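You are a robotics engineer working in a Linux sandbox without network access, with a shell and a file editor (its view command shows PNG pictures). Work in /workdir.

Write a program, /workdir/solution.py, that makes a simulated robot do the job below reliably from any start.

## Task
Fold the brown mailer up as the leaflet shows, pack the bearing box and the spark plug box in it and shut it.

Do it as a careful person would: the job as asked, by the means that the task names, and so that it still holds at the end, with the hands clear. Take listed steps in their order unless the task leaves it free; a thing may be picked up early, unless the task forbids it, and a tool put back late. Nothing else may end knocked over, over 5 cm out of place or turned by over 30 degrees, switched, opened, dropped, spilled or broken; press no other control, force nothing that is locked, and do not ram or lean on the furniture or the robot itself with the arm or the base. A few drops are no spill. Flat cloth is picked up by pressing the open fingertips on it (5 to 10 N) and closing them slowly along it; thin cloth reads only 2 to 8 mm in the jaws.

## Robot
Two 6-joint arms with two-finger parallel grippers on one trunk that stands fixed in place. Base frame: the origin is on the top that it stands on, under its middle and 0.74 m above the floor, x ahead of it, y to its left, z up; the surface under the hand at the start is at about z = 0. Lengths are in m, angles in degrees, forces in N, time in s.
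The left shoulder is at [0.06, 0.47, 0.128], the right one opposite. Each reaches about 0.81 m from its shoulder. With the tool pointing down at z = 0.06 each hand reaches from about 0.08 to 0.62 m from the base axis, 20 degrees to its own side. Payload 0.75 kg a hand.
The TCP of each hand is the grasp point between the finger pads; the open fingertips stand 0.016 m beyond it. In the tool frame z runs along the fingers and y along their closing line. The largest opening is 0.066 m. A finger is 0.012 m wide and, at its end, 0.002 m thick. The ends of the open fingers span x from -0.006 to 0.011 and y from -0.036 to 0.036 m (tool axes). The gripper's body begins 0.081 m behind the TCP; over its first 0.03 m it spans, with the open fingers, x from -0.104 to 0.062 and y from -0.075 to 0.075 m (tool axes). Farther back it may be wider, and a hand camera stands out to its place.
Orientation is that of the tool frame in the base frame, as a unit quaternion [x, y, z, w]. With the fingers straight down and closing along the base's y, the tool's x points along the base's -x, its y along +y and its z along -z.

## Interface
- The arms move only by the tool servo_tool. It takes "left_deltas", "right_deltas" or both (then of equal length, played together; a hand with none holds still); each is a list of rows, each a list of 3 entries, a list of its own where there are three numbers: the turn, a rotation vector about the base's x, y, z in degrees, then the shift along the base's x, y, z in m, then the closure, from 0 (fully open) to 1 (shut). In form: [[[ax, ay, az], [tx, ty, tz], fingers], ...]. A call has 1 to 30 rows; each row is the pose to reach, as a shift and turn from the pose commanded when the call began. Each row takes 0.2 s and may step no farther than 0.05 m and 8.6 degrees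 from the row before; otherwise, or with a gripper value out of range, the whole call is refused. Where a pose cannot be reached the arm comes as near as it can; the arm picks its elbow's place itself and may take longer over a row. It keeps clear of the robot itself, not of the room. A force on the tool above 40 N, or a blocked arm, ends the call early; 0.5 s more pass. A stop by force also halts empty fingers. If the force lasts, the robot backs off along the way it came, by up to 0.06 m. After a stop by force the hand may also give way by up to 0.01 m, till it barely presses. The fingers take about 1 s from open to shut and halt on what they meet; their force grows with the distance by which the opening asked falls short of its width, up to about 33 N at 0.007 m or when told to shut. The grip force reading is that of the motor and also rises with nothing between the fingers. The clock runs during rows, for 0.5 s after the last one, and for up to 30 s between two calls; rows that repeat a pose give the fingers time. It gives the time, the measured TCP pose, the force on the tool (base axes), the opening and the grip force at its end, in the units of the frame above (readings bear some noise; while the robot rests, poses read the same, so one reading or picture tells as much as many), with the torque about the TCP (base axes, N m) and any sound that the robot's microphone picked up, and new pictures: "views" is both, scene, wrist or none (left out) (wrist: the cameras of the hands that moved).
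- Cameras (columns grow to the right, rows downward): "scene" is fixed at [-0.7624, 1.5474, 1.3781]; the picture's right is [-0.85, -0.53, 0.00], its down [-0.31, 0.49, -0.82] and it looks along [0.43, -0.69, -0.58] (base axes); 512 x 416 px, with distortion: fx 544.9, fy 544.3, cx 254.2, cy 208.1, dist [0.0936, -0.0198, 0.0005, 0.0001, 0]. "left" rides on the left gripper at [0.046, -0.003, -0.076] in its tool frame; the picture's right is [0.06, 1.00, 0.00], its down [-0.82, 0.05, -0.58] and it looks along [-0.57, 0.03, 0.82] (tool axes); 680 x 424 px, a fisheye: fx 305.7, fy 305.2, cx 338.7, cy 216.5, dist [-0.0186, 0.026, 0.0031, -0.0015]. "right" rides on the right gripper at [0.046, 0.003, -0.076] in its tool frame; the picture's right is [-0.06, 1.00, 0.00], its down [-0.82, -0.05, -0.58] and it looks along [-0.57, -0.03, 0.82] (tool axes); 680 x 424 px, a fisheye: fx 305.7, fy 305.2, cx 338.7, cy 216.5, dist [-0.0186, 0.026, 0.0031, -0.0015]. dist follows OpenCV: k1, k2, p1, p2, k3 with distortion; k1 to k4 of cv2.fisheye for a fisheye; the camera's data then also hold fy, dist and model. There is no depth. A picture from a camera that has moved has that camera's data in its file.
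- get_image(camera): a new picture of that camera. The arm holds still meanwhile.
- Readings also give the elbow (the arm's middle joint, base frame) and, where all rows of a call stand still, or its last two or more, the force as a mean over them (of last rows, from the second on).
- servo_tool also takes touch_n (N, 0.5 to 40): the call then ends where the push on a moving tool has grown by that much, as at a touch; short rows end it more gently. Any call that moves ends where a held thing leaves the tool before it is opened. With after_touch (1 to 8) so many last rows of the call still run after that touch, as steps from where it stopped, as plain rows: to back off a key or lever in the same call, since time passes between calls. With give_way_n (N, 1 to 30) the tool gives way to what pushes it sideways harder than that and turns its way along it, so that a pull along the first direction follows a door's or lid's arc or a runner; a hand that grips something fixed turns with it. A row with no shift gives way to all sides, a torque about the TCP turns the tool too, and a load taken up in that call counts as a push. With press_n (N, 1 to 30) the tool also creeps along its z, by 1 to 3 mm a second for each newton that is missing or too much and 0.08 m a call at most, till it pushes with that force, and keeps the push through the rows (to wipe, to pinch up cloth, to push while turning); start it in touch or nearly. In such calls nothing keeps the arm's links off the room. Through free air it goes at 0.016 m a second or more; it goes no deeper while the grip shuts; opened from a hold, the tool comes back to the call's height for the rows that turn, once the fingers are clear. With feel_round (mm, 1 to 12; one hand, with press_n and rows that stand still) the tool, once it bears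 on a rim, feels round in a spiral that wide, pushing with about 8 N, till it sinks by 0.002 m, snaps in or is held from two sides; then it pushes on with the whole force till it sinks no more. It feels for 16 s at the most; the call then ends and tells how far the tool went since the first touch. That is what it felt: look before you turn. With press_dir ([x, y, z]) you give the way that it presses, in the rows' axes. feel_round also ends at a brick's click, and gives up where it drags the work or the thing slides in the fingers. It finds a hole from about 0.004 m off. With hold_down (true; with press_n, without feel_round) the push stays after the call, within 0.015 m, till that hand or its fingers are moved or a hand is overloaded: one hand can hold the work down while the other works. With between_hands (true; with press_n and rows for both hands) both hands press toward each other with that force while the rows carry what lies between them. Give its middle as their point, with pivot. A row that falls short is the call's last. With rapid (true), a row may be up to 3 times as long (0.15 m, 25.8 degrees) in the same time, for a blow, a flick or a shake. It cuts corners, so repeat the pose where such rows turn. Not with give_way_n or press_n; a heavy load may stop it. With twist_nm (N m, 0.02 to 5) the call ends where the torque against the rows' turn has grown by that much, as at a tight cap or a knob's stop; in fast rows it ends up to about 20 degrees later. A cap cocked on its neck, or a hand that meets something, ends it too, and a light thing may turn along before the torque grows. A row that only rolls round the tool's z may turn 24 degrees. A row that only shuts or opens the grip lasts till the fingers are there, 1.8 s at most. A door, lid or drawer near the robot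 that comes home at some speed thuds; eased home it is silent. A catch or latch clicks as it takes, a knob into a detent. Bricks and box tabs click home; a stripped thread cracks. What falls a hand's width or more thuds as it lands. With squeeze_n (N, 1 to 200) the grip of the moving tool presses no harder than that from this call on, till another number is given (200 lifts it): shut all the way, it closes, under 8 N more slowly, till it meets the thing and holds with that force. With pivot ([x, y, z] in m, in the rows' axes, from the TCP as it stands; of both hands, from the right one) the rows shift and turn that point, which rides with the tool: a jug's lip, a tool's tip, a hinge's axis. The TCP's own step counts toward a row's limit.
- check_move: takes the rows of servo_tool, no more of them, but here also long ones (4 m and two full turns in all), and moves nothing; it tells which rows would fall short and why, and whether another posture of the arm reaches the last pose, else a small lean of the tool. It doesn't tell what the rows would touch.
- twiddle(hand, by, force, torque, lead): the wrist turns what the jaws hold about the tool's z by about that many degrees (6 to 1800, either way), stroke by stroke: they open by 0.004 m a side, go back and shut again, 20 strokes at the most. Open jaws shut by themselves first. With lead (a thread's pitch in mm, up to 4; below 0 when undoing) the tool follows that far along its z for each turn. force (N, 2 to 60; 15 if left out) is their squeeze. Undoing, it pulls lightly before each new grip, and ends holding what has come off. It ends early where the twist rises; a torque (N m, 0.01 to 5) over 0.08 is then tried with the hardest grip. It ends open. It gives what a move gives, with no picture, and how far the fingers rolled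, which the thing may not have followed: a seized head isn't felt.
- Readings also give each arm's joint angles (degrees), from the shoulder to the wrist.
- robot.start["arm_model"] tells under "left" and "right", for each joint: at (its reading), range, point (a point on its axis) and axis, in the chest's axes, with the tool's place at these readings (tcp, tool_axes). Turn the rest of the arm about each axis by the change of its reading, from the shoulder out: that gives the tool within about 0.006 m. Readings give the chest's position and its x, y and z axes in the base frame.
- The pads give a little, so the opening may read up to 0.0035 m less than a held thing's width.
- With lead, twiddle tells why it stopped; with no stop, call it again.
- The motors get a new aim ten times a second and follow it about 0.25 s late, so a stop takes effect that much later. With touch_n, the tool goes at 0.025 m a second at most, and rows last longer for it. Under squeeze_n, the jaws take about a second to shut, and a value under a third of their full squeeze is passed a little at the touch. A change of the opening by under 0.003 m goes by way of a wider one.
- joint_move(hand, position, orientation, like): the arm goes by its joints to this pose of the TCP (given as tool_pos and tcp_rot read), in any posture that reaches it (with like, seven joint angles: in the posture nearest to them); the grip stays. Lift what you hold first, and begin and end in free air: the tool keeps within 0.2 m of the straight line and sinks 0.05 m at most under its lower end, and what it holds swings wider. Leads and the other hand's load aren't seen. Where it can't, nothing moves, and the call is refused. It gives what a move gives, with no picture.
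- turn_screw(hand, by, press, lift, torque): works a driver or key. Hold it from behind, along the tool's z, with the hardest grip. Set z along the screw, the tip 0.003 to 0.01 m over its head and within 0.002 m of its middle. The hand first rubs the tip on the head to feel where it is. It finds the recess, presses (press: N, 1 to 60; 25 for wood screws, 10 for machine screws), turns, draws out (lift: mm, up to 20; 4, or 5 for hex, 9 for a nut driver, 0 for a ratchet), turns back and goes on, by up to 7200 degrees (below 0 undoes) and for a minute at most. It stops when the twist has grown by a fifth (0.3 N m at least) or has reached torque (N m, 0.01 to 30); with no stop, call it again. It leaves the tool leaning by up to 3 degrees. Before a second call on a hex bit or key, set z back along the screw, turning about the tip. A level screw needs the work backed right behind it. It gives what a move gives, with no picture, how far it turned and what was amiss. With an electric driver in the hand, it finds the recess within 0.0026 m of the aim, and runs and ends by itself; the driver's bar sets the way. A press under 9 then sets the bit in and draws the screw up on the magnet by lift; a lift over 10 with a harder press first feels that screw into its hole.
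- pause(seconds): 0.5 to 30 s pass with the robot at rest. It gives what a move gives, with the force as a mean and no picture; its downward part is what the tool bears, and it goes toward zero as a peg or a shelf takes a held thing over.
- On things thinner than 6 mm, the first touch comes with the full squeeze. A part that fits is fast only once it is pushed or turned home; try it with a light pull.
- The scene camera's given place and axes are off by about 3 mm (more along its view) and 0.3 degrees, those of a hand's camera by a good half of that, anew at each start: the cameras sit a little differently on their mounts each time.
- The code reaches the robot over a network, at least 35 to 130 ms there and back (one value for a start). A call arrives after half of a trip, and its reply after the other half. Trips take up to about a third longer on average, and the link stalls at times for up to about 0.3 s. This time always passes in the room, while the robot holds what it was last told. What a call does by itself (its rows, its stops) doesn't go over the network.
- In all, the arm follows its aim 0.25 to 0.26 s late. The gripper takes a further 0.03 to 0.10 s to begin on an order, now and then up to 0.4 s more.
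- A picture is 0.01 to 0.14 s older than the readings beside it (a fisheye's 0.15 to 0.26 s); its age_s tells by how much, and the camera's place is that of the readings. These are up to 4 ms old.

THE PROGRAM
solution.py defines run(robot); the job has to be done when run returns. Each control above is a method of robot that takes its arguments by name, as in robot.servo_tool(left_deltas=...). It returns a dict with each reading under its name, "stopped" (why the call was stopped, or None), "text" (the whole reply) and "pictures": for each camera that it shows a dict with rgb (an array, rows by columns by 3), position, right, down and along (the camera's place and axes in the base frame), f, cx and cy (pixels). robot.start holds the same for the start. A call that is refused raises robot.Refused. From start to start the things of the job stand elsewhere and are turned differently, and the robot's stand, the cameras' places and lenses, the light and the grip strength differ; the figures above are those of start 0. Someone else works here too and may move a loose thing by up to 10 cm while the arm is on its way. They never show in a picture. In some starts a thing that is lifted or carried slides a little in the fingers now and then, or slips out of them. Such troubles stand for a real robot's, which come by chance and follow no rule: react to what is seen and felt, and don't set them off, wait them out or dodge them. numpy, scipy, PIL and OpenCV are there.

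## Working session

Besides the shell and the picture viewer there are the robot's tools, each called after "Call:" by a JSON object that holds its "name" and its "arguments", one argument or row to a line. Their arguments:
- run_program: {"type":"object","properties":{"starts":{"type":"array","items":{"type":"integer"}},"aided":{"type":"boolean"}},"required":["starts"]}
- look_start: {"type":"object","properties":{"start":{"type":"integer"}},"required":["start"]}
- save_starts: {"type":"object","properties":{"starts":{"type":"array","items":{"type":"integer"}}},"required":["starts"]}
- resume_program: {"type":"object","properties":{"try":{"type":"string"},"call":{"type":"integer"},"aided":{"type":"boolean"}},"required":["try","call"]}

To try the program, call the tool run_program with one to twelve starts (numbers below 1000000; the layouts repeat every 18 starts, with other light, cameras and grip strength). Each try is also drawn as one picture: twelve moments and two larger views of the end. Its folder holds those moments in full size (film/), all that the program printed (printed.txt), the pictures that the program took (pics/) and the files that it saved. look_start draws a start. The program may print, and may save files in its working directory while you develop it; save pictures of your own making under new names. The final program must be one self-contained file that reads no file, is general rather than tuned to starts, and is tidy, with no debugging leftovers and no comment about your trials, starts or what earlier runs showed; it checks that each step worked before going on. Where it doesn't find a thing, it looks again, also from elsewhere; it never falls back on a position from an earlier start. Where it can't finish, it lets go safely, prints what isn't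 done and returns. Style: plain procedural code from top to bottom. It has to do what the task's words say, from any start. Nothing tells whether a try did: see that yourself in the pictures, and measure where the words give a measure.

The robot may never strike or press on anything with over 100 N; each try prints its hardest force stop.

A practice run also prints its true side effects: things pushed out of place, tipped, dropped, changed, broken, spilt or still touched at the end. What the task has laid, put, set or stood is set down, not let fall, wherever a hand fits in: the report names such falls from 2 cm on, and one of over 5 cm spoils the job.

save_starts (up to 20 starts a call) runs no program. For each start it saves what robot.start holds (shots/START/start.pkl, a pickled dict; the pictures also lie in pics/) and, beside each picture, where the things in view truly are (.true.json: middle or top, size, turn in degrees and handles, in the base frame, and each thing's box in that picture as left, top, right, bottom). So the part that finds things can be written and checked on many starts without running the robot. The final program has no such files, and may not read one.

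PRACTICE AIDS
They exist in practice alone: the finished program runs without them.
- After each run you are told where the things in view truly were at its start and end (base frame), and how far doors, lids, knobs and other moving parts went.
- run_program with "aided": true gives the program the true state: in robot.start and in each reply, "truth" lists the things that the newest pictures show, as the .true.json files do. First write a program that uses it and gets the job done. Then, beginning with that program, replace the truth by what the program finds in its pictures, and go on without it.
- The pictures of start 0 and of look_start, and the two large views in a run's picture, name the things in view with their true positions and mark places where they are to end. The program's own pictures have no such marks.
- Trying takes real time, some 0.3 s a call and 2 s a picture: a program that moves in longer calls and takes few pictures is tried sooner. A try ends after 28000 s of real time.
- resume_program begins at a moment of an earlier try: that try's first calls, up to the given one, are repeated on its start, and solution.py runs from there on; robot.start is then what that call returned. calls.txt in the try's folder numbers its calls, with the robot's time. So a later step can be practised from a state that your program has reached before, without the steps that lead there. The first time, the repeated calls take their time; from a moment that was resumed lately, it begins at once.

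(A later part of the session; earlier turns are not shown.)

```bash
cd /workdir; cat src/30_sight.py src/32_mailer_sight.py src/33_box_sight.py
```

```text
# ---------------------------------------------------------------- pictures

FINGER_OUTLINE = np.array([(10.6, 46, 1), (9.1, 33, 16), (-1.2, 33, 16), (-7.4, 34.9, 1)]) / 1000    # an open fingertip
BENCH_COLOUR = np.array([0.85, 1.0, 0.95])     # its red, green and blue in white light


def project(picture, pose, points):
    """The pixels at which a hand's camera with this pose sees points."""
    x, y, z = np.moveaxis((points - pose[:3, 3]) @ pose[:3, :3], -1, 0)
    side = np.hypot(x, y) + 1e-12
    angle = np.minimum(np.arctan2(side, z), 1.6)
    scale = angle * np.polyval([*picture["dist"][::-1], 1], angle ** 2) / side
    return np.stack([picture["f"] * x * scale + picture["cx"], picture["fy"] * y * scale + picture["cy"]], axis=-1)


def blurred(image, width):
    return cv2.GaussianBlur(np.float32(image), (0, 0), width)


def balance_for(rgb):
    """The gains that take a camera's colour cast out of its pictures and make the green bench as bright as 100."""
    pixels = blurred(rgb, 2).reshape(-1, 3) + 4
    pixels = pixels[(pixels[:, 1] > 50) & (pixels[:, 1] > 0.92 * pixels[:, 2])]
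    red = pixels[:, 0] / pixels[:, 1]
    return 100 * BENCH_COLOUR / np.median(pixels[red < np.percentile(red, 3) * 1.06], axis=0)


def sort_pixels(picture):
    """Add to a picture its colours, and for each pixel a vote: 1 for card, 0 where the robot is in the way, else -1."""
    colours = (blurred(picture["rgb"], 0.8) + 4) * np.float32(S[picture["camera"]]["balance"])
    red, green, blue = np.moveaxis(np.log(blurred(colours, 0.8)), -1, 0)
    red, yellow, light = red - green, green - blue, np.log(colours.mean(axis=2))
    card = (red + 0.5 * yellow > 0.15) & (red > 0.06 + 0.12 * yellow) & (red < yellow + 0.12) & (yellow < 0.65)
    robot = np.uint8((light < np.log(68)) & (red > -0.1) & ~card)
    robot = cv2.morphologyEx(cv2.medianBlur(robot, 5), cv2.MORPH_OPEN, np.ones((5, 5)))
    ring = 0.052 * np.array([(np.cos(a), np.sin(a), 0) for a in np.arange(12) * np.pi / 6])
    for z in np.arange(0, 0.3, 0.03):          # the mast
        outline = project(picture, picture["pose"], np.vstack([ring + Z * z, ring + Z * (z + 0.03)]))
        cv2.fillConvexPoly(robot, cv2.convexHull(np.int32(outline)), 1)
    picture.update(colours=colours, light=light, red=colours[..., 0] - colours[..., 1],
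                   votes=np.float32(np.where(card, 1, np.where(robot, 0, -1))))
    return picture


def sample(image, pixels):
    return cv2.remap(image, np.float32(pixels), None, cv2.INTER_LINEAR)


def normals_of(pixels, ahead):
    along = ahead - pixels
    return along[:, ::-1] * (1, -1) / (np.linalg.norm(along, axis=1, keepdims=True) + 1e-9)


def across(image, pixels, normals, steps):
    """For each pixel, a row of the image's values along its normal."""
    return sample(image, pixels[:, None] + normals[:, None] * np.asarray(steps)[:, None])


def peaks(strength, steps):
    """For each row of strength, the step at which it peaks and the peak's height."""
    height = strength.max(axis=1)
    near = np.abs(np.arange(len(steps)) - strength.argmax(axis=1)[:, None]) < 5
    weight = near * np.maximum(strength - 0.5 * height[:, None], 0) + 1e-12
    return weight @ steps / weight.sum(axis=1), height


def fit(misses, begin, likely, spread, tolerance, rounds=3):
    """The values near begin that make misses(values) small, with little regard for those beyond the tolerance.
    spread tells how far each may well lie from its likely value."""
    values, steps = np.array(begin, float), np.diag(spread)[spread > 0]
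    first = misses(values)
    J = np.array([misses(values + 1e-3 * step) - first for step in steps]) / 1e-3
    for k in range(rounds):
        miss_now = misses(values) if k else first
        weighted = J / (1 + (miss_now / tolerance) ** 2)
        off = (values - likely)[spread > 0] / spread[spread > 0]
        values -= np.linalg.solve(weighted @ J.T + np.eye(len(J)), weighted @ miss_now + off) @ steps
    return values


def fit_mount(hand, pictures):
    """Correct the place of a hand's camera by where it sees the fingertips, which are dark in every picture."""
    brightest = blurred(np.max([picture["rgb"].mean(axis=2) for picture in pictures], axis=0), 0.7)
    outlines = (FINGER_OUTLINE, FINGER_OUTLINE[::-1] * (1, -1, 1))
    points, ahead = (np.concatenate([np.linspace(a + (b - a) * begin, a + (b - a) * (begin + 0.6), 10)
                                     for outline in outlines for a, b in zip(outline, outline[1:])]) for begin in (0.2, 0.21))
    shift = np.zeros(3)

    def seen(shift, points):
        return project(pictures[0], frame(p=shift) @ S[hand]["mount"], points)

    for reach in (16, 8, 3):
        pixels, steps = seen(shift, points), np.arange(-reach, reach + 0.1, 0.5)
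        normals = normals_of(pixels, seen(shift, ahead))
        inside, outside = (across(brightest, pixels, normals, steps + side) for side in (1, -1))
        found = pixels + normals * peaks(outside - inside, steps)[0][:, None]
        shift = fit(lambda shift: ((seen(shift, points) - found) * normals).sum(axis=1), shift, 0, np.full(3, 0.003), reach / 4)
    S[hand]["mount"] = frame(p=shift) @ S[hand]["mount"]


# ---------------------------------------------------------------- the mailer in pictures
# A guess is one array: the mailer's x, y and turn, its flaps' angles, and corrections to each picture's joint angles.

FLAPS = list(PANELS)[1:]
ANGLES = slice(3, 3 + len(FLAPS))


def list_edges():
    """Points along all outlines, each with its panel's number, the way out and the length that it stands for."""
    rows = []
    for number, (_, _, _, outline) in enumerate(PANELS.values()):
        outline = np.array(outline, float)
        sense = np.sign(cv2.contourArea(np.float32(outline), True))
        for a, b in zip(outline, np.roll(outline, -1, axis=0)):
            count = int(np.linalg.norm(b - a) / 7.01)
            rows += [(number, *a + (b - a) * (k + 0.5) / count, *unit(b - a)[::-1] * (sense, -sense))
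                     for k in range(count)]
    rows = np.array(rows)
    return rows[:, 0].astype(int), np.insert(rows[:, 1:3], 2, CARD / 2, axis=1), np.insert(rows[:, 3:], 2, 0, axis=1)


def draw_blank():
    """The flat blank at two dots a millimetre, each dot holding its panel's number."""
    chart = np.full((1200, 1200), 255, np.uint8)
    for number, (_, _, _, outline) in enumerate(PANELS.values()):
        cv2.fillPoly(chart, [np.int32(np.round(np.multiply(outline, 2) + 600))], number)
    return chart


EDGE_PANEL, EDGE_POINT, EDGE_OUT = list_edges()
CHART = draw_blank()
OUTLINES = [np.concatenate([np.linspace((*a, CARD / 2), (*b, CARD / 2), int(np.hypot(*np.subtract(a, b)) / 30) + 1, False)
                            for a, b in zip(outline, outline[1:] + outline[:1])]) for _, _, _, outline in PANELS.values()]


def guess_now(pictures):
    M = S["M"]
    return np.r_[M[:2, 3], np.arctan2(M[1, 0], M[0, 0]), [S["angles"][flap] for flap in FLAPS], np.zeros(6 * len(pictures))]


def lying_at(x, y, heading):
    return frame(turn(Z * heading), (x, y, 0))


def unfold_guess(pictures, guess):
    """The panels' frames and the cameras' poses in the mailer's frame (mm)."""
    cameras = []
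    for picture, correction in zip(pictures, guess[ANGLES.stop:].reshape(-1, 6)):
        arm = S[picture["camera"]]
        pose = forward(arm, picture["q"] + arm["offset"] + correction)[0] @ arm["mount"]
        cameras.append(inverse(lying_at(*guess[:3])) @ pose)
        cameras[-1][:3, 3] *= 1000
    return np.array(list(panel_frames(dict(zip(FLAPS, guess[ANGLES]))).values())), cameras


def moved_with(frames, points):
    return np.einsum("nij,nj->ni", frames[:, :3, :3], points) + frames[:, :3, 3]


def first_hit(frames, eye, points):
    """How far (mm) beyond each point the ray from the eye through it first meets card."""
    begin = np.einsum("kji,kj->ki", frames[:, :3, :3], eye - frames[:, :3, 3])[:, None]
    rays = (points - eye) @ frames[:, :3, :3]
    share = (np.array([0.3, CARD - 0.3])[:, None, None] - begin[..., 2]) / (rays[..., 2] + 1e-9)
    u, v = (np.clip(2 * (begin[..., k] + share * rays[..., k]) + 600.5, 0, 1199).astype(int) for k in (0, 1))
    hit = (CHART[v, u] == np.arange(len(frames))[:, None]) & (share > 0)
    return (np.where(hit, share, 9).min(axis=(0, 1)) - 1) * np.linalg.norm(points - eye, axis=1)


def visible_edges(picture, frames, camera):
    """The edges that should show in a picture, where card ends or hides card that lies farther off."""
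    T, eye = frames[EDGE_PANEL], camera[:3, 3]
    middle, out = moved_with(T, EDGE_POINT), np.einsum("nij,nj->ni", T[:, :3, :3], EDGE_OUT)
    along = np.cross(T[:, :3, 2], out)
    aside = np.cross(along, middle - eye)
    aside *= (np.sign((aside * out).sum(axis=1)) / np.linalg.norm(aside, axis=1))[:, None]
    flat = EDGE_POINT + np.outer(np.sign((aside * T[:, :3, 2]).sum(axis=1)), Z * CARD / 2)
    points = moved_with(T, flat)
    before, behind = first_hit(frames, eye, np.vstack([points - 0.7 * aside, points + 2.5 * aside])).reshape(2, -1)
    keep = (before > -9) & (behind > 9)
    pixels, ahead, beside = project(picture, camera, np.array([points, points + along, points + aside])[:, keep])
    normals = normals_of(pixels, ahead)
    normals *= np.sign(((beside - pixels) * normals).sum(axis=1))[:, None]
    return dict(panel=EDGE_PANEL[keep], flat=flat[keep], pixels=pixels, normals=normals, alone=behind[keep] > 300,
                length=7 * np.linalg.norm(ahead - pixels, axis=1))


def covered(picture, frames, camera):
    """The votes of the pixels that the mailer should cover."""
    mask = np.zeros(picture["votes"].shape, np.uint8)
    pixels = project(picture, camera, np.concatenate([apply(T, outline) for T, outline in zip(frames, OUTLINES)]))
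    for outline in np.split(np.int32(8 * pixels), np.cumsum([len(outline) for outline in OUTLINES])[:-1]):
        cv2.fillPoly(mask, [outline], 1, shift=3)
    return picture["votes"][mask > 0]


def shading_steps(picture, edges, steps):
    """How sharply the light changes, within card, at these steps across each edge."""
    lights, votes = ([across(picture[key], edges["pixels"], edges["normals"], steps + side * width) for side in (-1, 1)]
                     for key, width in (("light", 1.5), ("votes", 3)))
    return np.abs(lights[0] - lights[1]) * (np.minimum(*votes) > 0.5)


def merit(pictures, guess, with_edges):
    """How well a guess explains the pictures, in pixels."""
    frames, cameras = unfold_guess(pictures, guess)
    total = 0
    for picture, camera in zip(pictures, cameras):
        total += covered(picture, frames, camera).sum()
        if with_edges:
            edges = visible_edges(picture, frames, camera)
            sharp = shading_steps(picture, edges, np.array([-3, -1.5, 0, 1.5])).max(axis=1)
            total += 8 * ((np.minimum(sharp / 0.2, 1) - 0.4) * (sharp > 0) * edges["length"] * ~edges["alone"]).sum()
    return total


def best_of(pictures, guess, changes, with_edges=False):
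    return max((guess + change for change in changes), key=lambda guess: merit(pictures, guess, with_edges))


def climb(pictures, guess, ways, sizes):
    """Shift a guess along these ways, in ever smaller steps, while it covers more card."""
    best = merit(pictures, guess, False)
    for size in sizes:
        for way in [*ways] * 2:
            for step in (size * way, -size * way):
                while (better := merit(pictures, guess + step, False)) > best:
                    guess, best = guess + step, better
    return guess


def match_edges(picture, frames, camera, reach):
    """The visible edges with the pixels at which they are found, and the trust put in each."""
    edges, steps = visible_edges(picture, frames, camera), np.arange(-reach, reach + 0.1, 0.5)
    red, votes = ([across(picture[key], edges["pixels"], edges["normals"], steps + side * width) for side in (-1, 1)]
                  for key, width in (("red", 1), ("votes", 3.5)))
    ends = (red[0] - red[1]) / 20 * (votes[0] > 0.5) * (votes[1] < -0.5)
    strength = np.where(edges["alone"][:, None], ends, shading_steps(picture, edges, steps) * 2)
    off, height = peaks(strength * np.exp(-0.5 * (steps / reach) ** 2), steps)
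    edges.update(found=edges["pixels"] + edges["normals"] * off[:, None], off=off,
                 trust=(height > 0.2) * np.where(edges["alone"], 0.6, 0.2))
    return edges


def refine(pictures, guess, likely, spread, reaches):
    """Fit a guess to the edges found within each of these reaches (pixels) in turn."""
    def misses(guess):
        frames, cameras = unfold_guess(pictures, guess)
        return np.concatenate([
            ((project(picture, camera, moved_with(frames[edges["panel"]], edges["flat"])) - edges["found"])
             * edges["normals"]).sum(axis=1) * edges["trust"] for picture, camera, edges in zip(pictures, cameras, matches)])

    for reach in reaches:
        frames, cameras = unfold_guess(pictures, guess)
        matches = [match_edges(picture, frames, camera, reach) for picture, camera in zip(pictures, cameras)]
        guess = fit(misses, guess, likely, spread, reach / 8)
    return guess, matches


def placing_ways(guess):
    """Changes of a guess by a millimetre, or by as much turn about the blank's middle."""
    ways = np.zeros((3, len(guess)))
    middle = turn(Z * guess[2]) @ MIDDLE
    ways[:, :3] = np.array([(1, 0, 0), (0, 1, 0), (6 * middle[1], -6 * middle[0], 6)]) / 1000
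    return ways


def search_widely(pictures, guess, turns):
    """The best place for the mailer, from seeds all over the bench in front of the robot."""
    seeds = []
    for heading in guess[2] + np.radians(turns):
        places = [np.r_[np.subtract((x, y), (turn(Z * heading) @ MIDDLE)[:2]), heading, guess[3:]]
                  for x in np.arange(0.05, 0.4, 0.06) for y in np.arange(-0.18, 0.2, 0.06)]
        seed = best_of(pictures, 0, places)
        seeds.append(climb(pictures, seed, placing_ways(seed), (20, 8)))
    return best_of(pictures, 0, seeds)


def place_camera(picture):
    """Where the camera of a picture of the flat blank was, however far off its arm's readings are."""
    likely = guess_now([picture])
    spread = np.r_[np.zeros(ANGLES.stop), np.radians([3, 2, 2, 3, 3, 3])]
    guess = climb([picture], likely, np.diag(spread)[ANGLES.stop:], (0.6, 0.3, 0.15))
    guess, (edges,) = refine([picture], guess, likely, 3 * spread, (24, 16, 10, 6, 3, 3))
    picture["seen from"] = unfold_guess([picture], guess)[1][0]
    return ((edges["trust"] > 0) & (np.abs(edges["off"]) < 1)).sum() > max(50, 0.8 * (edges["trust"] > 0).sum())


def find_blank(pictures):
    S["M"] = lying_at(0, 0, 0)
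    S["M"] = lying_at(*search_widely(pictures, guess_now(pictures), np.arange(0, 360, 30))[:3])


def fit_offsets(pictures):
    """Find how far each joint's reading is off, and where the blank lies, from pictures taken in different postures."""
    marks = np.array([(u, v, 0) for u in (-100, 100) for v in (-60, 140)])

    def misses(values):
        found = []
        for picture in pictures:
            arm, offset = S[picture["camera"]], values[3:].reshape(2, 6)[HANDS.index(picture["camera"])]
            camera = forward(arm, picture["q"] + offset)[0] @ arm["mount"]
            found.append(1000 * apply(inverse(camera) @ lying_at(*values[:3]), marks / 1000)
                         - apply(inverse(picture["seen from"]), marks))
        return np.ravel(found) / 2

    values = likely = np.r_[guess_now([])[:3], np.zeros(12)]
    for tolerance in (20, 5, 2):
        values = fit(misses, values, likely, np.r_[0.1, 0.1, 0.3, np.radians([1.2, 1, 1, 2.5, 2.5, 2.5] * 2)], tolerance)
    S["M"] = lying_at(*values[:3])
    for hand, offset in zip(HANDS, values[3:].reshape(2, 6)):
        S[hand]["offset"] = offset
        S[hand]["goal"] = forward(S[hand], S[hand]["wanted"] + offset)[0]
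    return misses(values).reshape(len(pictures),-1)*2


def bending_way(guess, changes):
    way = np.zeros(len(guess))
    way[ANGLES] = [changes.get(flap, 0) for flap in FLAPS]
    return way


def scan_flaps(pictures, guess, flaps, changes, doubt):
    """Try these changes (degrees) on each flap in turn: with the flaps that hang on it, and with those turning back."""
    for flap in flaps:
        angle = guess[ANGLES][FLAPS.index(flap)]
        child = next((other for other in flaps if PANELS[other][0] == flap and "ear" not in other), None)
        for counter in (0, 1.5) if child else (0,):
            way = bending_way(guess, {flap: 1, child: -counter})
            tried = [change for change in changes if -20 * (PANELS[flap][0] != "base") - 1 < angle + change < 130]
            change = max(tried + [0], key=lambda change: merit(pictures, guess + change * way, True) - doubt * abs(change) ** 0.7)
            guess, angle = guess + change * way, angle + change
    return guess


def fit_mailer(pictures, guess, moved):
    """Fit the mailer, starting from a guess. Keep the result and say so if it agrees with the pictures."""
    frames = unfold_guess([], guess)[0]
    tilted = [flap for flap, T in zip(FLAPS, frames[1:]) if T[2, 2] < 0.998]
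    loose = [flap for flap in FLAPS if (flap in moved or flap in tilted) and (flap in tilted or "top" not in flap)]
    guess = scan_flaps(pictures, guess, [flap for flap in loose if flap in moved], np.arange(-96, 97, 6), 15)
    guess = climb(pictures, guess, placing_ways(guess), (4, 2))
    guess = scan_flaps(pictures, guess, loose, (-14, -8, -4, 4, 8, 14), 30)
    spread = np.r_[0.02, 0.02, 0.1, [6.0 * (flap in loose) for flap in FLAPS], np.full(6 * len(pictures), 0.004)]
    guess, matches = refine(pictures, guess, guess, spread, (10, 6, 4, 3))
    frames, cameras = unfold_guess(pictures, guess)
    votes = np.concatenate([covered(picture, frames, camera) for picture, camera in zip(pictures, cameras)])
    close = np.concatenate([np.abs(edges["off"][edges["alone"] & (edges["trust"] > 0)]) < 1.2 for edges in matches])
    S['fit']=(guess,(votes < 0).sum() / (votes > 0).sum(),close.sum(),len(close))
    if (votes < 0).sum() > 0.07 * (votes > 0).sum() or close.sum() < max(50 * len(pictures), 0.8 * len(close)):
        return False
    S.update(M=lying_at(*guess[:3]), angles=dict(zip(FLAPS, guess[ANGLES])))
    return True


def follow_mailer(pictures, expected):
    guess = guess_now(pictures)
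    hoped = bending_way(guess, {flap: angle - S["angles"][flap] for flap, angle in expected.items()})
    guess = climb(pictures, guess + hoped, placing_ways(guess), (8, 3))
    if hoped.any():
        guess = best_of(pictures, guess, np.outer(np.arange(-1, 0.35, 0.1), hoped), True)
    return fit_mailer(pictures, guess, expected)


def recover_mailer(pictures, expected):
    """Seek the mailer all over, and doubt every flap."""
    guess = guess_now(pictures)
    hoped = bending_way(guess, {flap: angle - S["angles"][flap] for flap, angle in expected.items()})
    seeds = [search_widely(pictures, guess + share * hoped, np.arange(-60, 61, 30)) for share in (0, 1)]
    guess = best_of(pictures, 0, seeds)
    guess = scan_flaps(pictures, guess, [flap for flap in FLAPS if "top" not in flap], np.arange(-96, 97, 8), 40)
    return fit_mailer(pictures, climb(pictures, guess, placing_ways(guess), (8, 3)), FLAPS)


# ---------------------------------------------------------------- the two boxes in pictures

BOXES = {"bearing box": np.array([0.052, 0.052, 0.018]), "spark plug box": np.array([0.088, 0.024, 0.021])}


def box_corners(name, T):
    return apply(T, np.array([(x, y, z) for z in (0, 1) for x in (-0.5, 0.5) for y in (-0.5, 0.5)]) * BOXES[name])


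def patches_of(name, picture):
    """The outlines of what has this box's colour: blue for the bearing, yellow for the spark plug."""
    red, green, blue = np.moveaxis(np.log(picture["colours"]), -1, 0)
    if name == "bearing box":
        coloured = (blue - green > 0.16) & (blue - red > 0.3)
    else:
        coloured = (green - blue > 0.42 + red - green) & (np.abs(red - green - 0.07) < 0.18) & (green > np.log(35))
    coloured = cv2.morphologyEx(cv2.medianBlur(np.uint8(coloured), 3), cv2.MORPH_CLOSE, np.ones((7, 7)))
    outlines = cv2.findContours(coloured, cv2.RETR_EXTERNAL, cv2.CHAIN_APPROX_SIMPLE)[0]
    return [cv2.convexHull(np.float32(outline)) for outline in outlines if cv2.contourArea(outline) > 350]


def point_under(picture, pixel, height):
    """The point at this height that shows at a pixel."""
    lens = np.array([(picture["f"], 0, picture["cx"]), (0, picture["fy"], picture["cy"]), (0, 0, 1)])
    flat = cv2.fisheye.undistortPoints(np.reshape(pixel, (1, 1, 2)).astype(float), lens, np.array(picture["dist"]))
    ray = picture["pose"][:3, :3] @ [*flat.ravel(), 1]
    return picture["pose"][:3, 3] + ray * (height - picture["pose"][2, 3]) / min(ray[2], -1e-3)


def fit_box(name, picture, patch):
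    """The pose at which a box looks most like a patch, and the share of their pixels that the two have in common."""
    def unlike(values):
        corners = box_corners(name, lying_at(*values * (0.001, 0.001, 0.03)))
        outline = cv2.convexHull(np.float32(project(picture, picture["pose"], corners)))
        common = cv2.intersectConvexConvex(outline, patch)[0]
        return -common / (cv2.contourArea(outline) + cv2.contourArea(patch) - common)

    x, y, _ = 1000 * point_under(picture, cv2.minAreaRect(patch)[0], BOXES[name][2] / 2)
    if not (-150 < x < 480 and abs(y) < 580):
        return 0, None
    begin = min((np.array([x, y, heading]) for heading in range(0, 105, 5)), key=unlike)
    best = minimize(unlike, begin, method="Nelder-Mead",
                    options=dict(initial_simplex=begin + 3 * np.eye(4, 3), xatol=0.1, fatol=1e-3))
    return -best.fun, lying_at(*best.x * (0.001, 0.001, 0.03))


def find_box(name, pictures):
    """Note where a box lies if these pictures show all of it, and tell whether they do."""
    found = [(cv2.contourArea(patch), *fit_box(name, picture, patch))
             for picture in pictures for patch in patches_of(name, picture)]
    S['found']=found
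    found = [option for option in found if option[1] > 0.8]
    if found:
        S[name] = max(found, key=lambda option: option[0] * option[1] ** 8)[2]
    return bool(found)
```

```bash
cd /workdir; cat dev/devlib.py dev/aided.py dev/spy.py dev/main.py dev/k.py dev/dry.py dev/ed.py dev/l.sh dev/dd.py dev/fast.py
```

```text
# ---------------------------------------------------------------- DEV
import pickle, os, sys, time, builtins
np.set_printoptions(suppress=True, linewidth=200, precision=3)
T0=time.time(); RECORD=[]; ALL=[]; TRUTH={}; DRY=False; STAGE=[0]
def log(*a):
    with open('log.txt','a') as f: builtins.print(*a,file=f)
def print(*a,**k):
    if not DRY: log('!!',*a)
    builtins.print(*a,**k)
def short(n): return ''.join(w[0] for w in n.split()) if ' ' in n else n
def true_frame(t): return frame(turn(Z*np.radians(t['yaw'])),np.array(t['centre'])-[0,0,t['size'][2]/2 if 'box' in t['name'] else t['centre'][2]])
def true_angles(): return {n:t['now'] for n,t in TRUTH.items() if 'now' in t}
class Counter:
    def __init__(s,r,n): s._r=r; s._calls=n; s.start=r.start; s.Refused=r.Refused; s.take(r.start)
    def take(s,out):
        for t in out.get('truth',[]): TRUTH[t['name'].replace('brown mailer ','')]=dict(t,call=s._calls)
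    def __getattr__(s,k):
        f=getattr(s._r,k)
        def g(**kw):
            out=f(**kw); s._calls+=1; s.take(out)
            fr=sys._getframe(1); names=[]
            while fr and len(names)<7: names.append(f'{fr.f_code.co_name}:{fr.f_lineno}'); fr=fr.f_back
            ALL.append((s._calls,k,names,{h:S[h]['goal'] for h in HANDS},S.get('M'),{a:b for a,b in out.items() if a not in('pictures','truth','text')}))
            if out.get('heard') or out.get('stopped'): log('   ',s._calls,out.get('heard') or '',(out.get('stopped') or '')[:110])
            return out
        return g
def checkpoint(name):
    d={k:v for k,v in S.items() if k not in('robot','reply')}; d['calls']=S['robot']._calls; d['TRUTH']=dict(TRUTH)
    pickle.dump(d,open(f'ck_{name}.pkl','wb'))
def restore(robot,run,name):
    d=pickle.load(open(f'/workdir/runs/{run}/ck_{name}.pkl','rb')); TRUTH.update(d.pop('TRUTH')); S.update(d); S['robot']=Counter(robot,d['calls']); S['reply']=robot.start
def state_line(tag,A,M):
    return f"{tag} n={S['robot']._calls} t={S['reply']['time']:.0f} r={time.time()-T0:.0f} ({M[0,3]*1000:.0f},{M[1,3]*1000:.0f},{np.degrees(np.arctan2(M[1,0],M[0,0])):.0f}) "+' '.join(f'{short(n)}={a:.0f}' for n,a in A.items() if abs(a-SHOWN.get(n,0))>2.5 and not SHOWN.update({n:a}))
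SHOWN={}
def caller():
    fr=sys._getframe(2)
    while fr.f_code.co_name in('look','look_at_all','record'): fr=fr.f_back
    return fr.f_code.co_name
def record(kind,pictures,*args):
    slim=[{k:(cv2.imencode('.png',v)[1] if k=='rgb' else v) for k,v in p.items() if k not in('colours','light','red','votes')} for p in pictures]
    st={k:(dict(v) if isinstance(v,dict) else v) for k,v in S.items() if k not in('robot','reply')}
    pickle.dump(dict(kind=kind,tag=caller(),pictures=slim,args=args,S=st,truth=dict(TRUTH),call=S['robot']._calls),open(f"rec_{S['robot']._calls:04d}_{len(RECORD):03d}.pkl",'wb')); RECORD.append(1)
# log sight against truth (works without truth as well)
def sight_line(tag,ok):
    M=S['M']; f=S.get('fit') or (0,0,0,0); A=true_angles(); out=[]; n0=S['robot']._calls
    for n,a in S['angles'].items():
        fresh=n in A and n0-TRUTH[n]['call']<3; t=A[n] if fresh else a
        if abs(t-SHOWN.get(n,0))>3 or abs(t-a)>7:
            SHOWN[n]=t; out.append(f'{short(n)}={a:.0f}'+(f'/{t:.0f}' if abs(t-a)>2.5 else '' if fresh or not A else '?'))
    e=''
    if 'brown mailer' in TRUTH and n0-TRUTH['brown mailer']['call']<3 and max(map(abs,A.values()),default=0)>-1:
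        t=TRUTH['brown mailer']; D=inverse(true_frame(t))@M; e=f" e({D[0,3]*1000:.0f},{D[1,3]*1000:.0f},{np.degrees(turn_vector(D[:3,:3])[2]):.1f})"+(f" TILT{t['tilt']}" if t['tilt']>2 else '')
    log(f"  {'' if ok else 'BAD '}{tag} n={n0} t={S['reply']['time']:.0f} ({M[0,3]*1000:.0f},{M[1,3]*1000:.0f},{np.degrees(np.arctan2(M[1,0],M[0,0])):.0f}){e} [{f[1]*100:.0f}% {f[2]}/{f[3]}] "+' '.join(out))
_follow,_recover,_find_box,_calibrate=follow_mailer,recover_mailer,find_box,calibrate
def follow_mailer(pictures,expected):
    record('follow',pictures,expected); ok=_follow(pictures,expected); sight_line(caller(),ok); return ok
def recover_mailer(pictures,expected):
    ok=_recover(pictures,expected); sight_line('RECOVER',ok); return ok
def find_box(name,pictures):
    record('box',pictures,name); ok=_find_box(name,pictures); t=TRUTH.get(name); e=''
    if ok:
        T=S[name]; e=f"({T[0,3]*1000:.0f},{T[1,3]*1000:.0f},{np.degrees(np.arctan2(T[1,0],T[0,0])):.0f})"
        if t and S['robot']._calls-t['call']<3: e+=f" e({(T[0,3]-t['centre'][0])*1000:.0f},{(T[1,3]-t['centre'][1])*1000:.0f},{(np.degrees(np.arctan2(T[1,0],T[0,0]))-t['yaw']+45)%90-45:.0f})"+(f" TILT{t['tilt']}" if t['tilt']>2 else '')
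    if ok or caller()!='find_boxes' or 'box' in str([f.name for f in __import__('traceback').extract_stack() if f.name=='look_at_box']): log('   ',caller(),short(name),S['robot']._calls,e or 'NOT FOUND',[round(float(f[1]),2) for f in S['found']])
    return ok
# truth after each move of chosen steps
SPY={'roll_side':'wall','pinch_side':'wall','press_tabs_home':'wall','raise_side':'wall','shut_lid':'lid'}
_move=move
def move(hand,*a,**k):
    _move(hand,*a,**k); fr=sys._getframe(1)
    if fr.f_code.co_name in SPY and not DRY:
        S['robot'].get_image(camera=hand); A=true_angles(); t=TRUTH['brown mailer']; r=S['reply']
        tip=1000*apply(inverse(S['M'])@where(hand),[0.00275,0,TIP]); rel=1000*apply(inverse(S['M']),t['centre'])
        ks=[hand+' outer wall',hand+' wall top',hand+' inner wall',hand+' front ear',hand+' back ear','front wall','back wall'] if SPY[fr.f_code.co_name]=='wall' else ['lid','tuck flap','left lid wing','right lid wing','front wall','back wall']
        I=lambda v:' '.join('%d'%round(x) for x in v)
        log(f"      .{fr.f_code.co_name[:5]} {S['robot']._calls} [{I(A[n] for n in ks)}] tip {I(tip)} F {I(S['M'][:3,:3].T@r[hand+'_contact_force'])} op {r[hand+'_opening']*1000:.0f}/{r[hand+'_finger_force']:.0f} M {I(rel)} t{t['tilt']}")

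_carry_out=carry_out
def carry_out(what,done,step,*a):
    def logged(*a):
        n=S['robot']._calls; checkpoint(str(n)); log('>',what,step.__name__,'ck',n); step(*a)
    _carry_out(what,done,logged,*a)
_set_up=set_up_arms
def set_up_arms(robot): _set_up(Counter(robot,0))
_run=run
def run(robot):
    import traceback
    try: globals().get('experiment',_run)(robot)
    except Exception:
        log(''.join(l for l in traceback.format_exc().splitlines(True) if not l.strip().startswith(('~','^')))[-1200:])
    log('END',S['robot']._calls,'real',round(time.time()-T0),'cpu',round(time.process_time()))
    pickle.dump((ALL,{h:S[h] for h in HANDS}),open('all.pkl','wb'))
# k.py run first last : calls with tips and forces
from off import *
run=sorted(glob.glob(f'/workdir/runs/{sys.argv[1]}*'))[-1]; A,arms=pickle.load(open(run+'/all.pkl','rb'))
np.set_printoptions(precision=0)
for n,k,names,goals,M,r in A:
    if int(sys.argv[2])<=n<=int(sys.argv[3]) and k!='get_image':
        who=[x for x in names if x.split(':')[0] not in('play','move','travel','wait','g')][:2]; o=[]
        for h in (sys.argv[4:] or HANDS):
            q=np.radians(r[h+'_joint angles'])[JOINTS]; T=forward(arms[h],q+arms[h]['offset'])[0]
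            o.append(f"{h[0]} {1000*apply(inverse(M)@T,[0.00275,0,TIP])} F{M[:3,:3].T@r[h+'_contact_force']} op{r[h+'_opening']*1000:.0f}/{r[h+'_finger_force']:.0f}"+(f' q{np.degrees(q)}' if os.environ.get('Q') else ''))
        print(n,f"t{r['time']:.0f}",*who,*o,(r['stopped'] or '')[:50],r.get('heard') or '')
# dry run of dev/exp.py (or argv[1]): clearance along every path
from off import *
import off, inspect
G=off.__dict__
LIM=float(os.environ.get('LIM',8))
def rooms(T,o,B,TB=np.eye(4),slope=True,near=14):
    Gr=gripper(o); rel=inverse(TB)@T; out={}
    def weigh(d,p):
        r=np.hypot(TIP*1000-p[:,2],np.maximum(0,np.abs(p[:,1])-o*500)) if slope else np.full(len(p),99.)
        return np.where(r[:,None]<near,99,d*np.maximum(1,60/np.maximum(r,1))[:,None])
    a=weigh(B.sd(apply(rel,Gr.pts)),Gr.pts); p=apply(inverse(rel),B.pts); b=weigh(Gr.sd(p),p)
    for j,n in enumerate(B.names):
        i=a[:,j].argmin(); bb=b[B.own==j]; k=bb.min(0).argmin()
        out[n]=min((a[i,j],Gr.names[Gr.own[i]]),(bb[:,k].min(),Gr.names[k]))
    if slope:
        z=weigh(apply(T,Gr.pts)[:,2:3],Gr.pts)[:,0]; out['bench']=(z.min(),Gr.names[Gr.own[z.argmin()]])
    return out
def dplay(paths,**kw):
    st=[f for f in inspect.stack()[1:] if f.function not in('move','travel','take_pictures','look','go','hold_down','let_go','reach_under','step_away','hold_wall','release_wall')]; caller=st[0]
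    free=any(f.function in('travel','take_pictures','slide_blank','carry') for f in inspect.stack()[1:3]) or os.environ.get('EVERY')
    for hand,path in paths.items():
        arm=S[hand]; q=arm['wanted']+arm['offset']; W={}; q5=99; lim=(99,0); op=arm['asked']; oh=other(hand)
        for k,(pose,f,op) in enumerate(path):
            q,bad=solve_joints(arm,pose,q,calm=0.015)
            if bad>0.004: print('UNREACH',hand,caller.function,caller.lineno,k,len(path),np.degrees(q).round()); raise SystemExit
            q5=min(q5,abs(np.degrees(q[4]))); l=np.degrees(np.minimum(q-arm['limits'][0],arm['limits'][1]-q)); lim=min(lim,(l.min(),l.argmin()+1))
            if (k%3 and k<len(path)-1) or (caller.function=='slide_blank' and (np.any(f) or np.any(arm['force']) or caller.lineno>53)): continue
            T=to_mm(pose); og=paths[oh][min(k,len(paths[oh])-1)][0] if oh in paths else S[oh]['goal']
            R=rooms(T,op,world(S['angles']),slope=caller.function in('slide_blank','carry') or bool(os.environ.get('EVERY'))) if free else {}
            d=min((v,n) for n,v in rooms(T,op,gripper(S[oh]['asked']),to_mm(og),False).items()); R['*'+d[1]]=d[0]
            pts=apply(inverse(S['M']),forward(arm,q)[1])*1000; fa=world(S['angles']).sd(np.linspace(pts[2],pts[4],12)).min(0)-30; R['~'+world(S['angles']).names[fa.argmin()]]=(fa.min(),'forearm')
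            for n,(d,p) in R.items():
                if d<W.get(n,(LIM,))[0]: W[n]=(d,p,round(100*(k+1)/len(path)))
        arm.update(goal=pose,force=f,wanted=q-arm['offset'],q=q-arm['offset'],asked=op,opening=op+0.007*(caller.function=='pick_up'))
        msg=' '.join(f'{p}/{short(n)}:{d:.0f}@{k}' for n,(d,p,k) in sorted(W.items(),key=lambda x:x[1])[:3])+(f' q5={q5:.0f}' if q5<15 else '')+(f' lim{lim[1]}={lim[0]:.0f}' if lim[0]<4 else '')
        if msg or os.environ.get('ALL'): print(hand[0],caller.function,caller.lineno,inspect.stack()[2].function,msg,np.degrees(q).round().astype(int))
    if caller.function=='press_tabs_home': S['clicks']=2
nop=lambda *a,**k:None
import cam
TR=cam.truth(int(sys.argv[1]) if len(sys.argv)>1 else 7)
def find_blank(p): S['M']=true_frame(TR['brown mailer'])
def find_box(n,p):
    if n not in S: S[n]=true_frame(TR[n])
    return True
def follow(p,m):
    S['angles'].update(m); return True
    if 'left lid wing' in m or 'lid' in m: pass
G.update(fit_mount=nop,place_camera=nop,play=dplay,wait=nop,settle=nop,photograph=lambda h:dict(camera=h),fit_offsets=nop,find_blank=find_blank,find_box=find_box,follow_mailer=follow)
do_job()
def sub(f,a,b):
    s=open(f).read(); assert s.count(a)==1,(f,a,s.count(a)); open(f,'w').write(s.replace(a,b))
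def between(f,a,b,new):
    s=open(f).read(); i=s.index(a); j=s.index(b,i) if b else len(s); open(f,'w').write(s[:i]+new+s[j:])
J='/workdir/src/50_job.py'; H='/workdir/src/40_hands.py'; L='/workdir/src/35_look.py'; V='/workdir/src/32_mailer_sight.py'; MO='/workdir/src/10_motion.py'; B='/workdir/src/33_box_sight.py'; P='/workdir/src/30_sight.py'
#!/bin/bash
# logs of the last N runs
cd /workdir; for d in $(ls runs | tail -${1:-1}); do echo "## $d"; tail -${2:-90} runs/$d/log.txt | cut -c1-200; done; date
# dry tools without running the job
import sys; _a=sys.argv; sys.argv=['x',os.environ.get('LAY','3') if 'os' in dir() else '3']
exec(open('/workdir/dev/dry.py').read().replace('do_job()\n','')); sys.argv=_a
def stage(M=(0.25,0),**k):
    S['M']=facing_away(*M); N={short(n):n for n in FLAPS}; S['angles']=dict.fromkeys(FLAPS,0.0); S['angles'].update({N[a]:b for a,b in k.items()})
    for h in HANDS:
        T=viewing(h,own_side(h,EYE),apply(S['M'],[0,0.01,0.03])); q=posture(h,T)[0]; S[h].update(goal=T,wanted=q,q=q,force=np.zeros(3),asked=OPEN_WIDTH)
EARS=dict(lfe=88,rfe=88,lbe=88,rbe=88)
# DEV fast clearance
class Body:
    def __init__(s,parts):
        s.names=list(parts); H=[_hull(v) for v in parts.values()]
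        s.eq=[np.unique(h.equations.round(5),axis=0) for h,_,_ in H]; P_=[np.unique((p/3).round()*3,axis=0) if False else p[::2] for _,p,_ in H]
        s.pts=np.concatenate(P_+[v for v in parts.values()]); s.own=np.concatenate([[k]*len(p) for k,p in enumerate(P_)]+[[k]*len(v) for k,v in enumerate(parts.values())])
        s.E=np.concatenate(s.eq).astype(np.float32); s.cut=np.cumsum([0]+[len(e) for e in s.eq])[:-1]
    def sd(s,p): return np.maximum.reduceat(p.astype(np.float32)@s.E[:,:3].T+s.E[:,3],s.cut,axis=1)
_G={}
def gripper(o):
    o=round(o*1000)
    if o not in _G: _G[o]=Body(grip_parts(o))
    return _G[o]
_W={}
def world(ang):
    k=(tuple(sorted(ang.items())),S['M'].round(4).tobytes())
    if k not in _W: _W[k]=Body({**mailer_solids(ang),**mast_solids()})
    return _W[k]
def room(T,o,B,TB=np.eye(4),near=14,slope=True):
    "least clearance of the gripper at T (mm, mailer frame) from body B; near the fingertips it is scaled up"
    G=gripper(o); rel=inverse(TB)@T
    def weigh(d,p):
        r=np.hypot(TIP*1000-p[:,2],np.maximum(0,np.abs(p[:,1])-o*500)) if slope else np.full(len(p),99.)
        return np.where(r[:,None]<near,99,d*np.maximum(1,60/np.maximum(r,1))[:,None])
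    a=weigh(B.sd(apply(rel,G.pts)),G.pts); p=apply(inverse(rel),B.pts); b=weigh(G.sd(p),p)
    i,j=np.unravel_index(a.argmin(),a.shape); k,l=np.unravel_index(b.argmin(),b.shape)
    out=min((a[i,j],G.names[G.own[i]]+'/'+B.names[j]),(b[k,l],G.names[l]+'/'+B.names[B.own[k]]))
    if slope:
        z=weigh(apply(T,G.pts)[:,2:3],G.pts)[:,0]; out=min(out,(z.min(),G.names[G.own[z.argmin()]]+'/bench'))
    return out
natural=posture
def judge(hand,states,q5min=20):
    "states: (pose, opening, angles, other pose or None, other opening)"
    worst=(99,''); q=None; Q=[]
    for pose,o,ang,op,oo in states:
        T=to_mm(pose); worst=min(worst,room(T,o,world(ang)))
        if op is not None:
            d,n=room(T,o,gripper(oo),to_mm(op),slope=False); worst=min(worst,(d*0.7,n+'*'))
    if worst[0]<S.get('floor',-99): return worst,None
    for pose,*_ in states:
        q,bad=natural(hand,pose) if q is None else solve_joints(S[hand],pose,q); Q.append(np.degrees(q).round())
        lim=np.degrees(np.minimum(q-S[hand]['limits'][0],S[hand]['limits'][1]-q)).min()
        worst=min(worst,(-bad*1e4 if bad>1e-3 else 99,'reach'),(lim*1.5,'limit'),((abs(np.degrees(q[4]))-q5min)*1.5+10,'straight'))
    return worst,Q
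def search(hand,make,lo,hi,n=250,show=3,seed=0,**kw):
    rng=np.random.default_rng(seed); lo,hi=np.array(lo,float),np.array(hi,float); res=[]; S['floor']=-99
    for k in range(n):
        if k<n//2: x=rng.uniform(lo,hi)
        else: x=np.clip(res[rng.integers(min(4,len(res)))][1]+rng.normal(size=len(lo))*(hi-lo)*0.08*(1.1-k/n)*2,lo,hi)
        x=x.round(); w,Q=judge(hand,make(*x),**kw); res.append((w,x,Q)); res.sort(key=lambda r:-r[0][0])
        if len(res)>6: S['floor']=res[5][0][0]
    S['floor']=-99
    for w,x,Q in res[:show]: print(f'{w[0]:.1f} {w[1]}',x,Q and Q[0],Q and Q[-1])
    return res[0][1]
```

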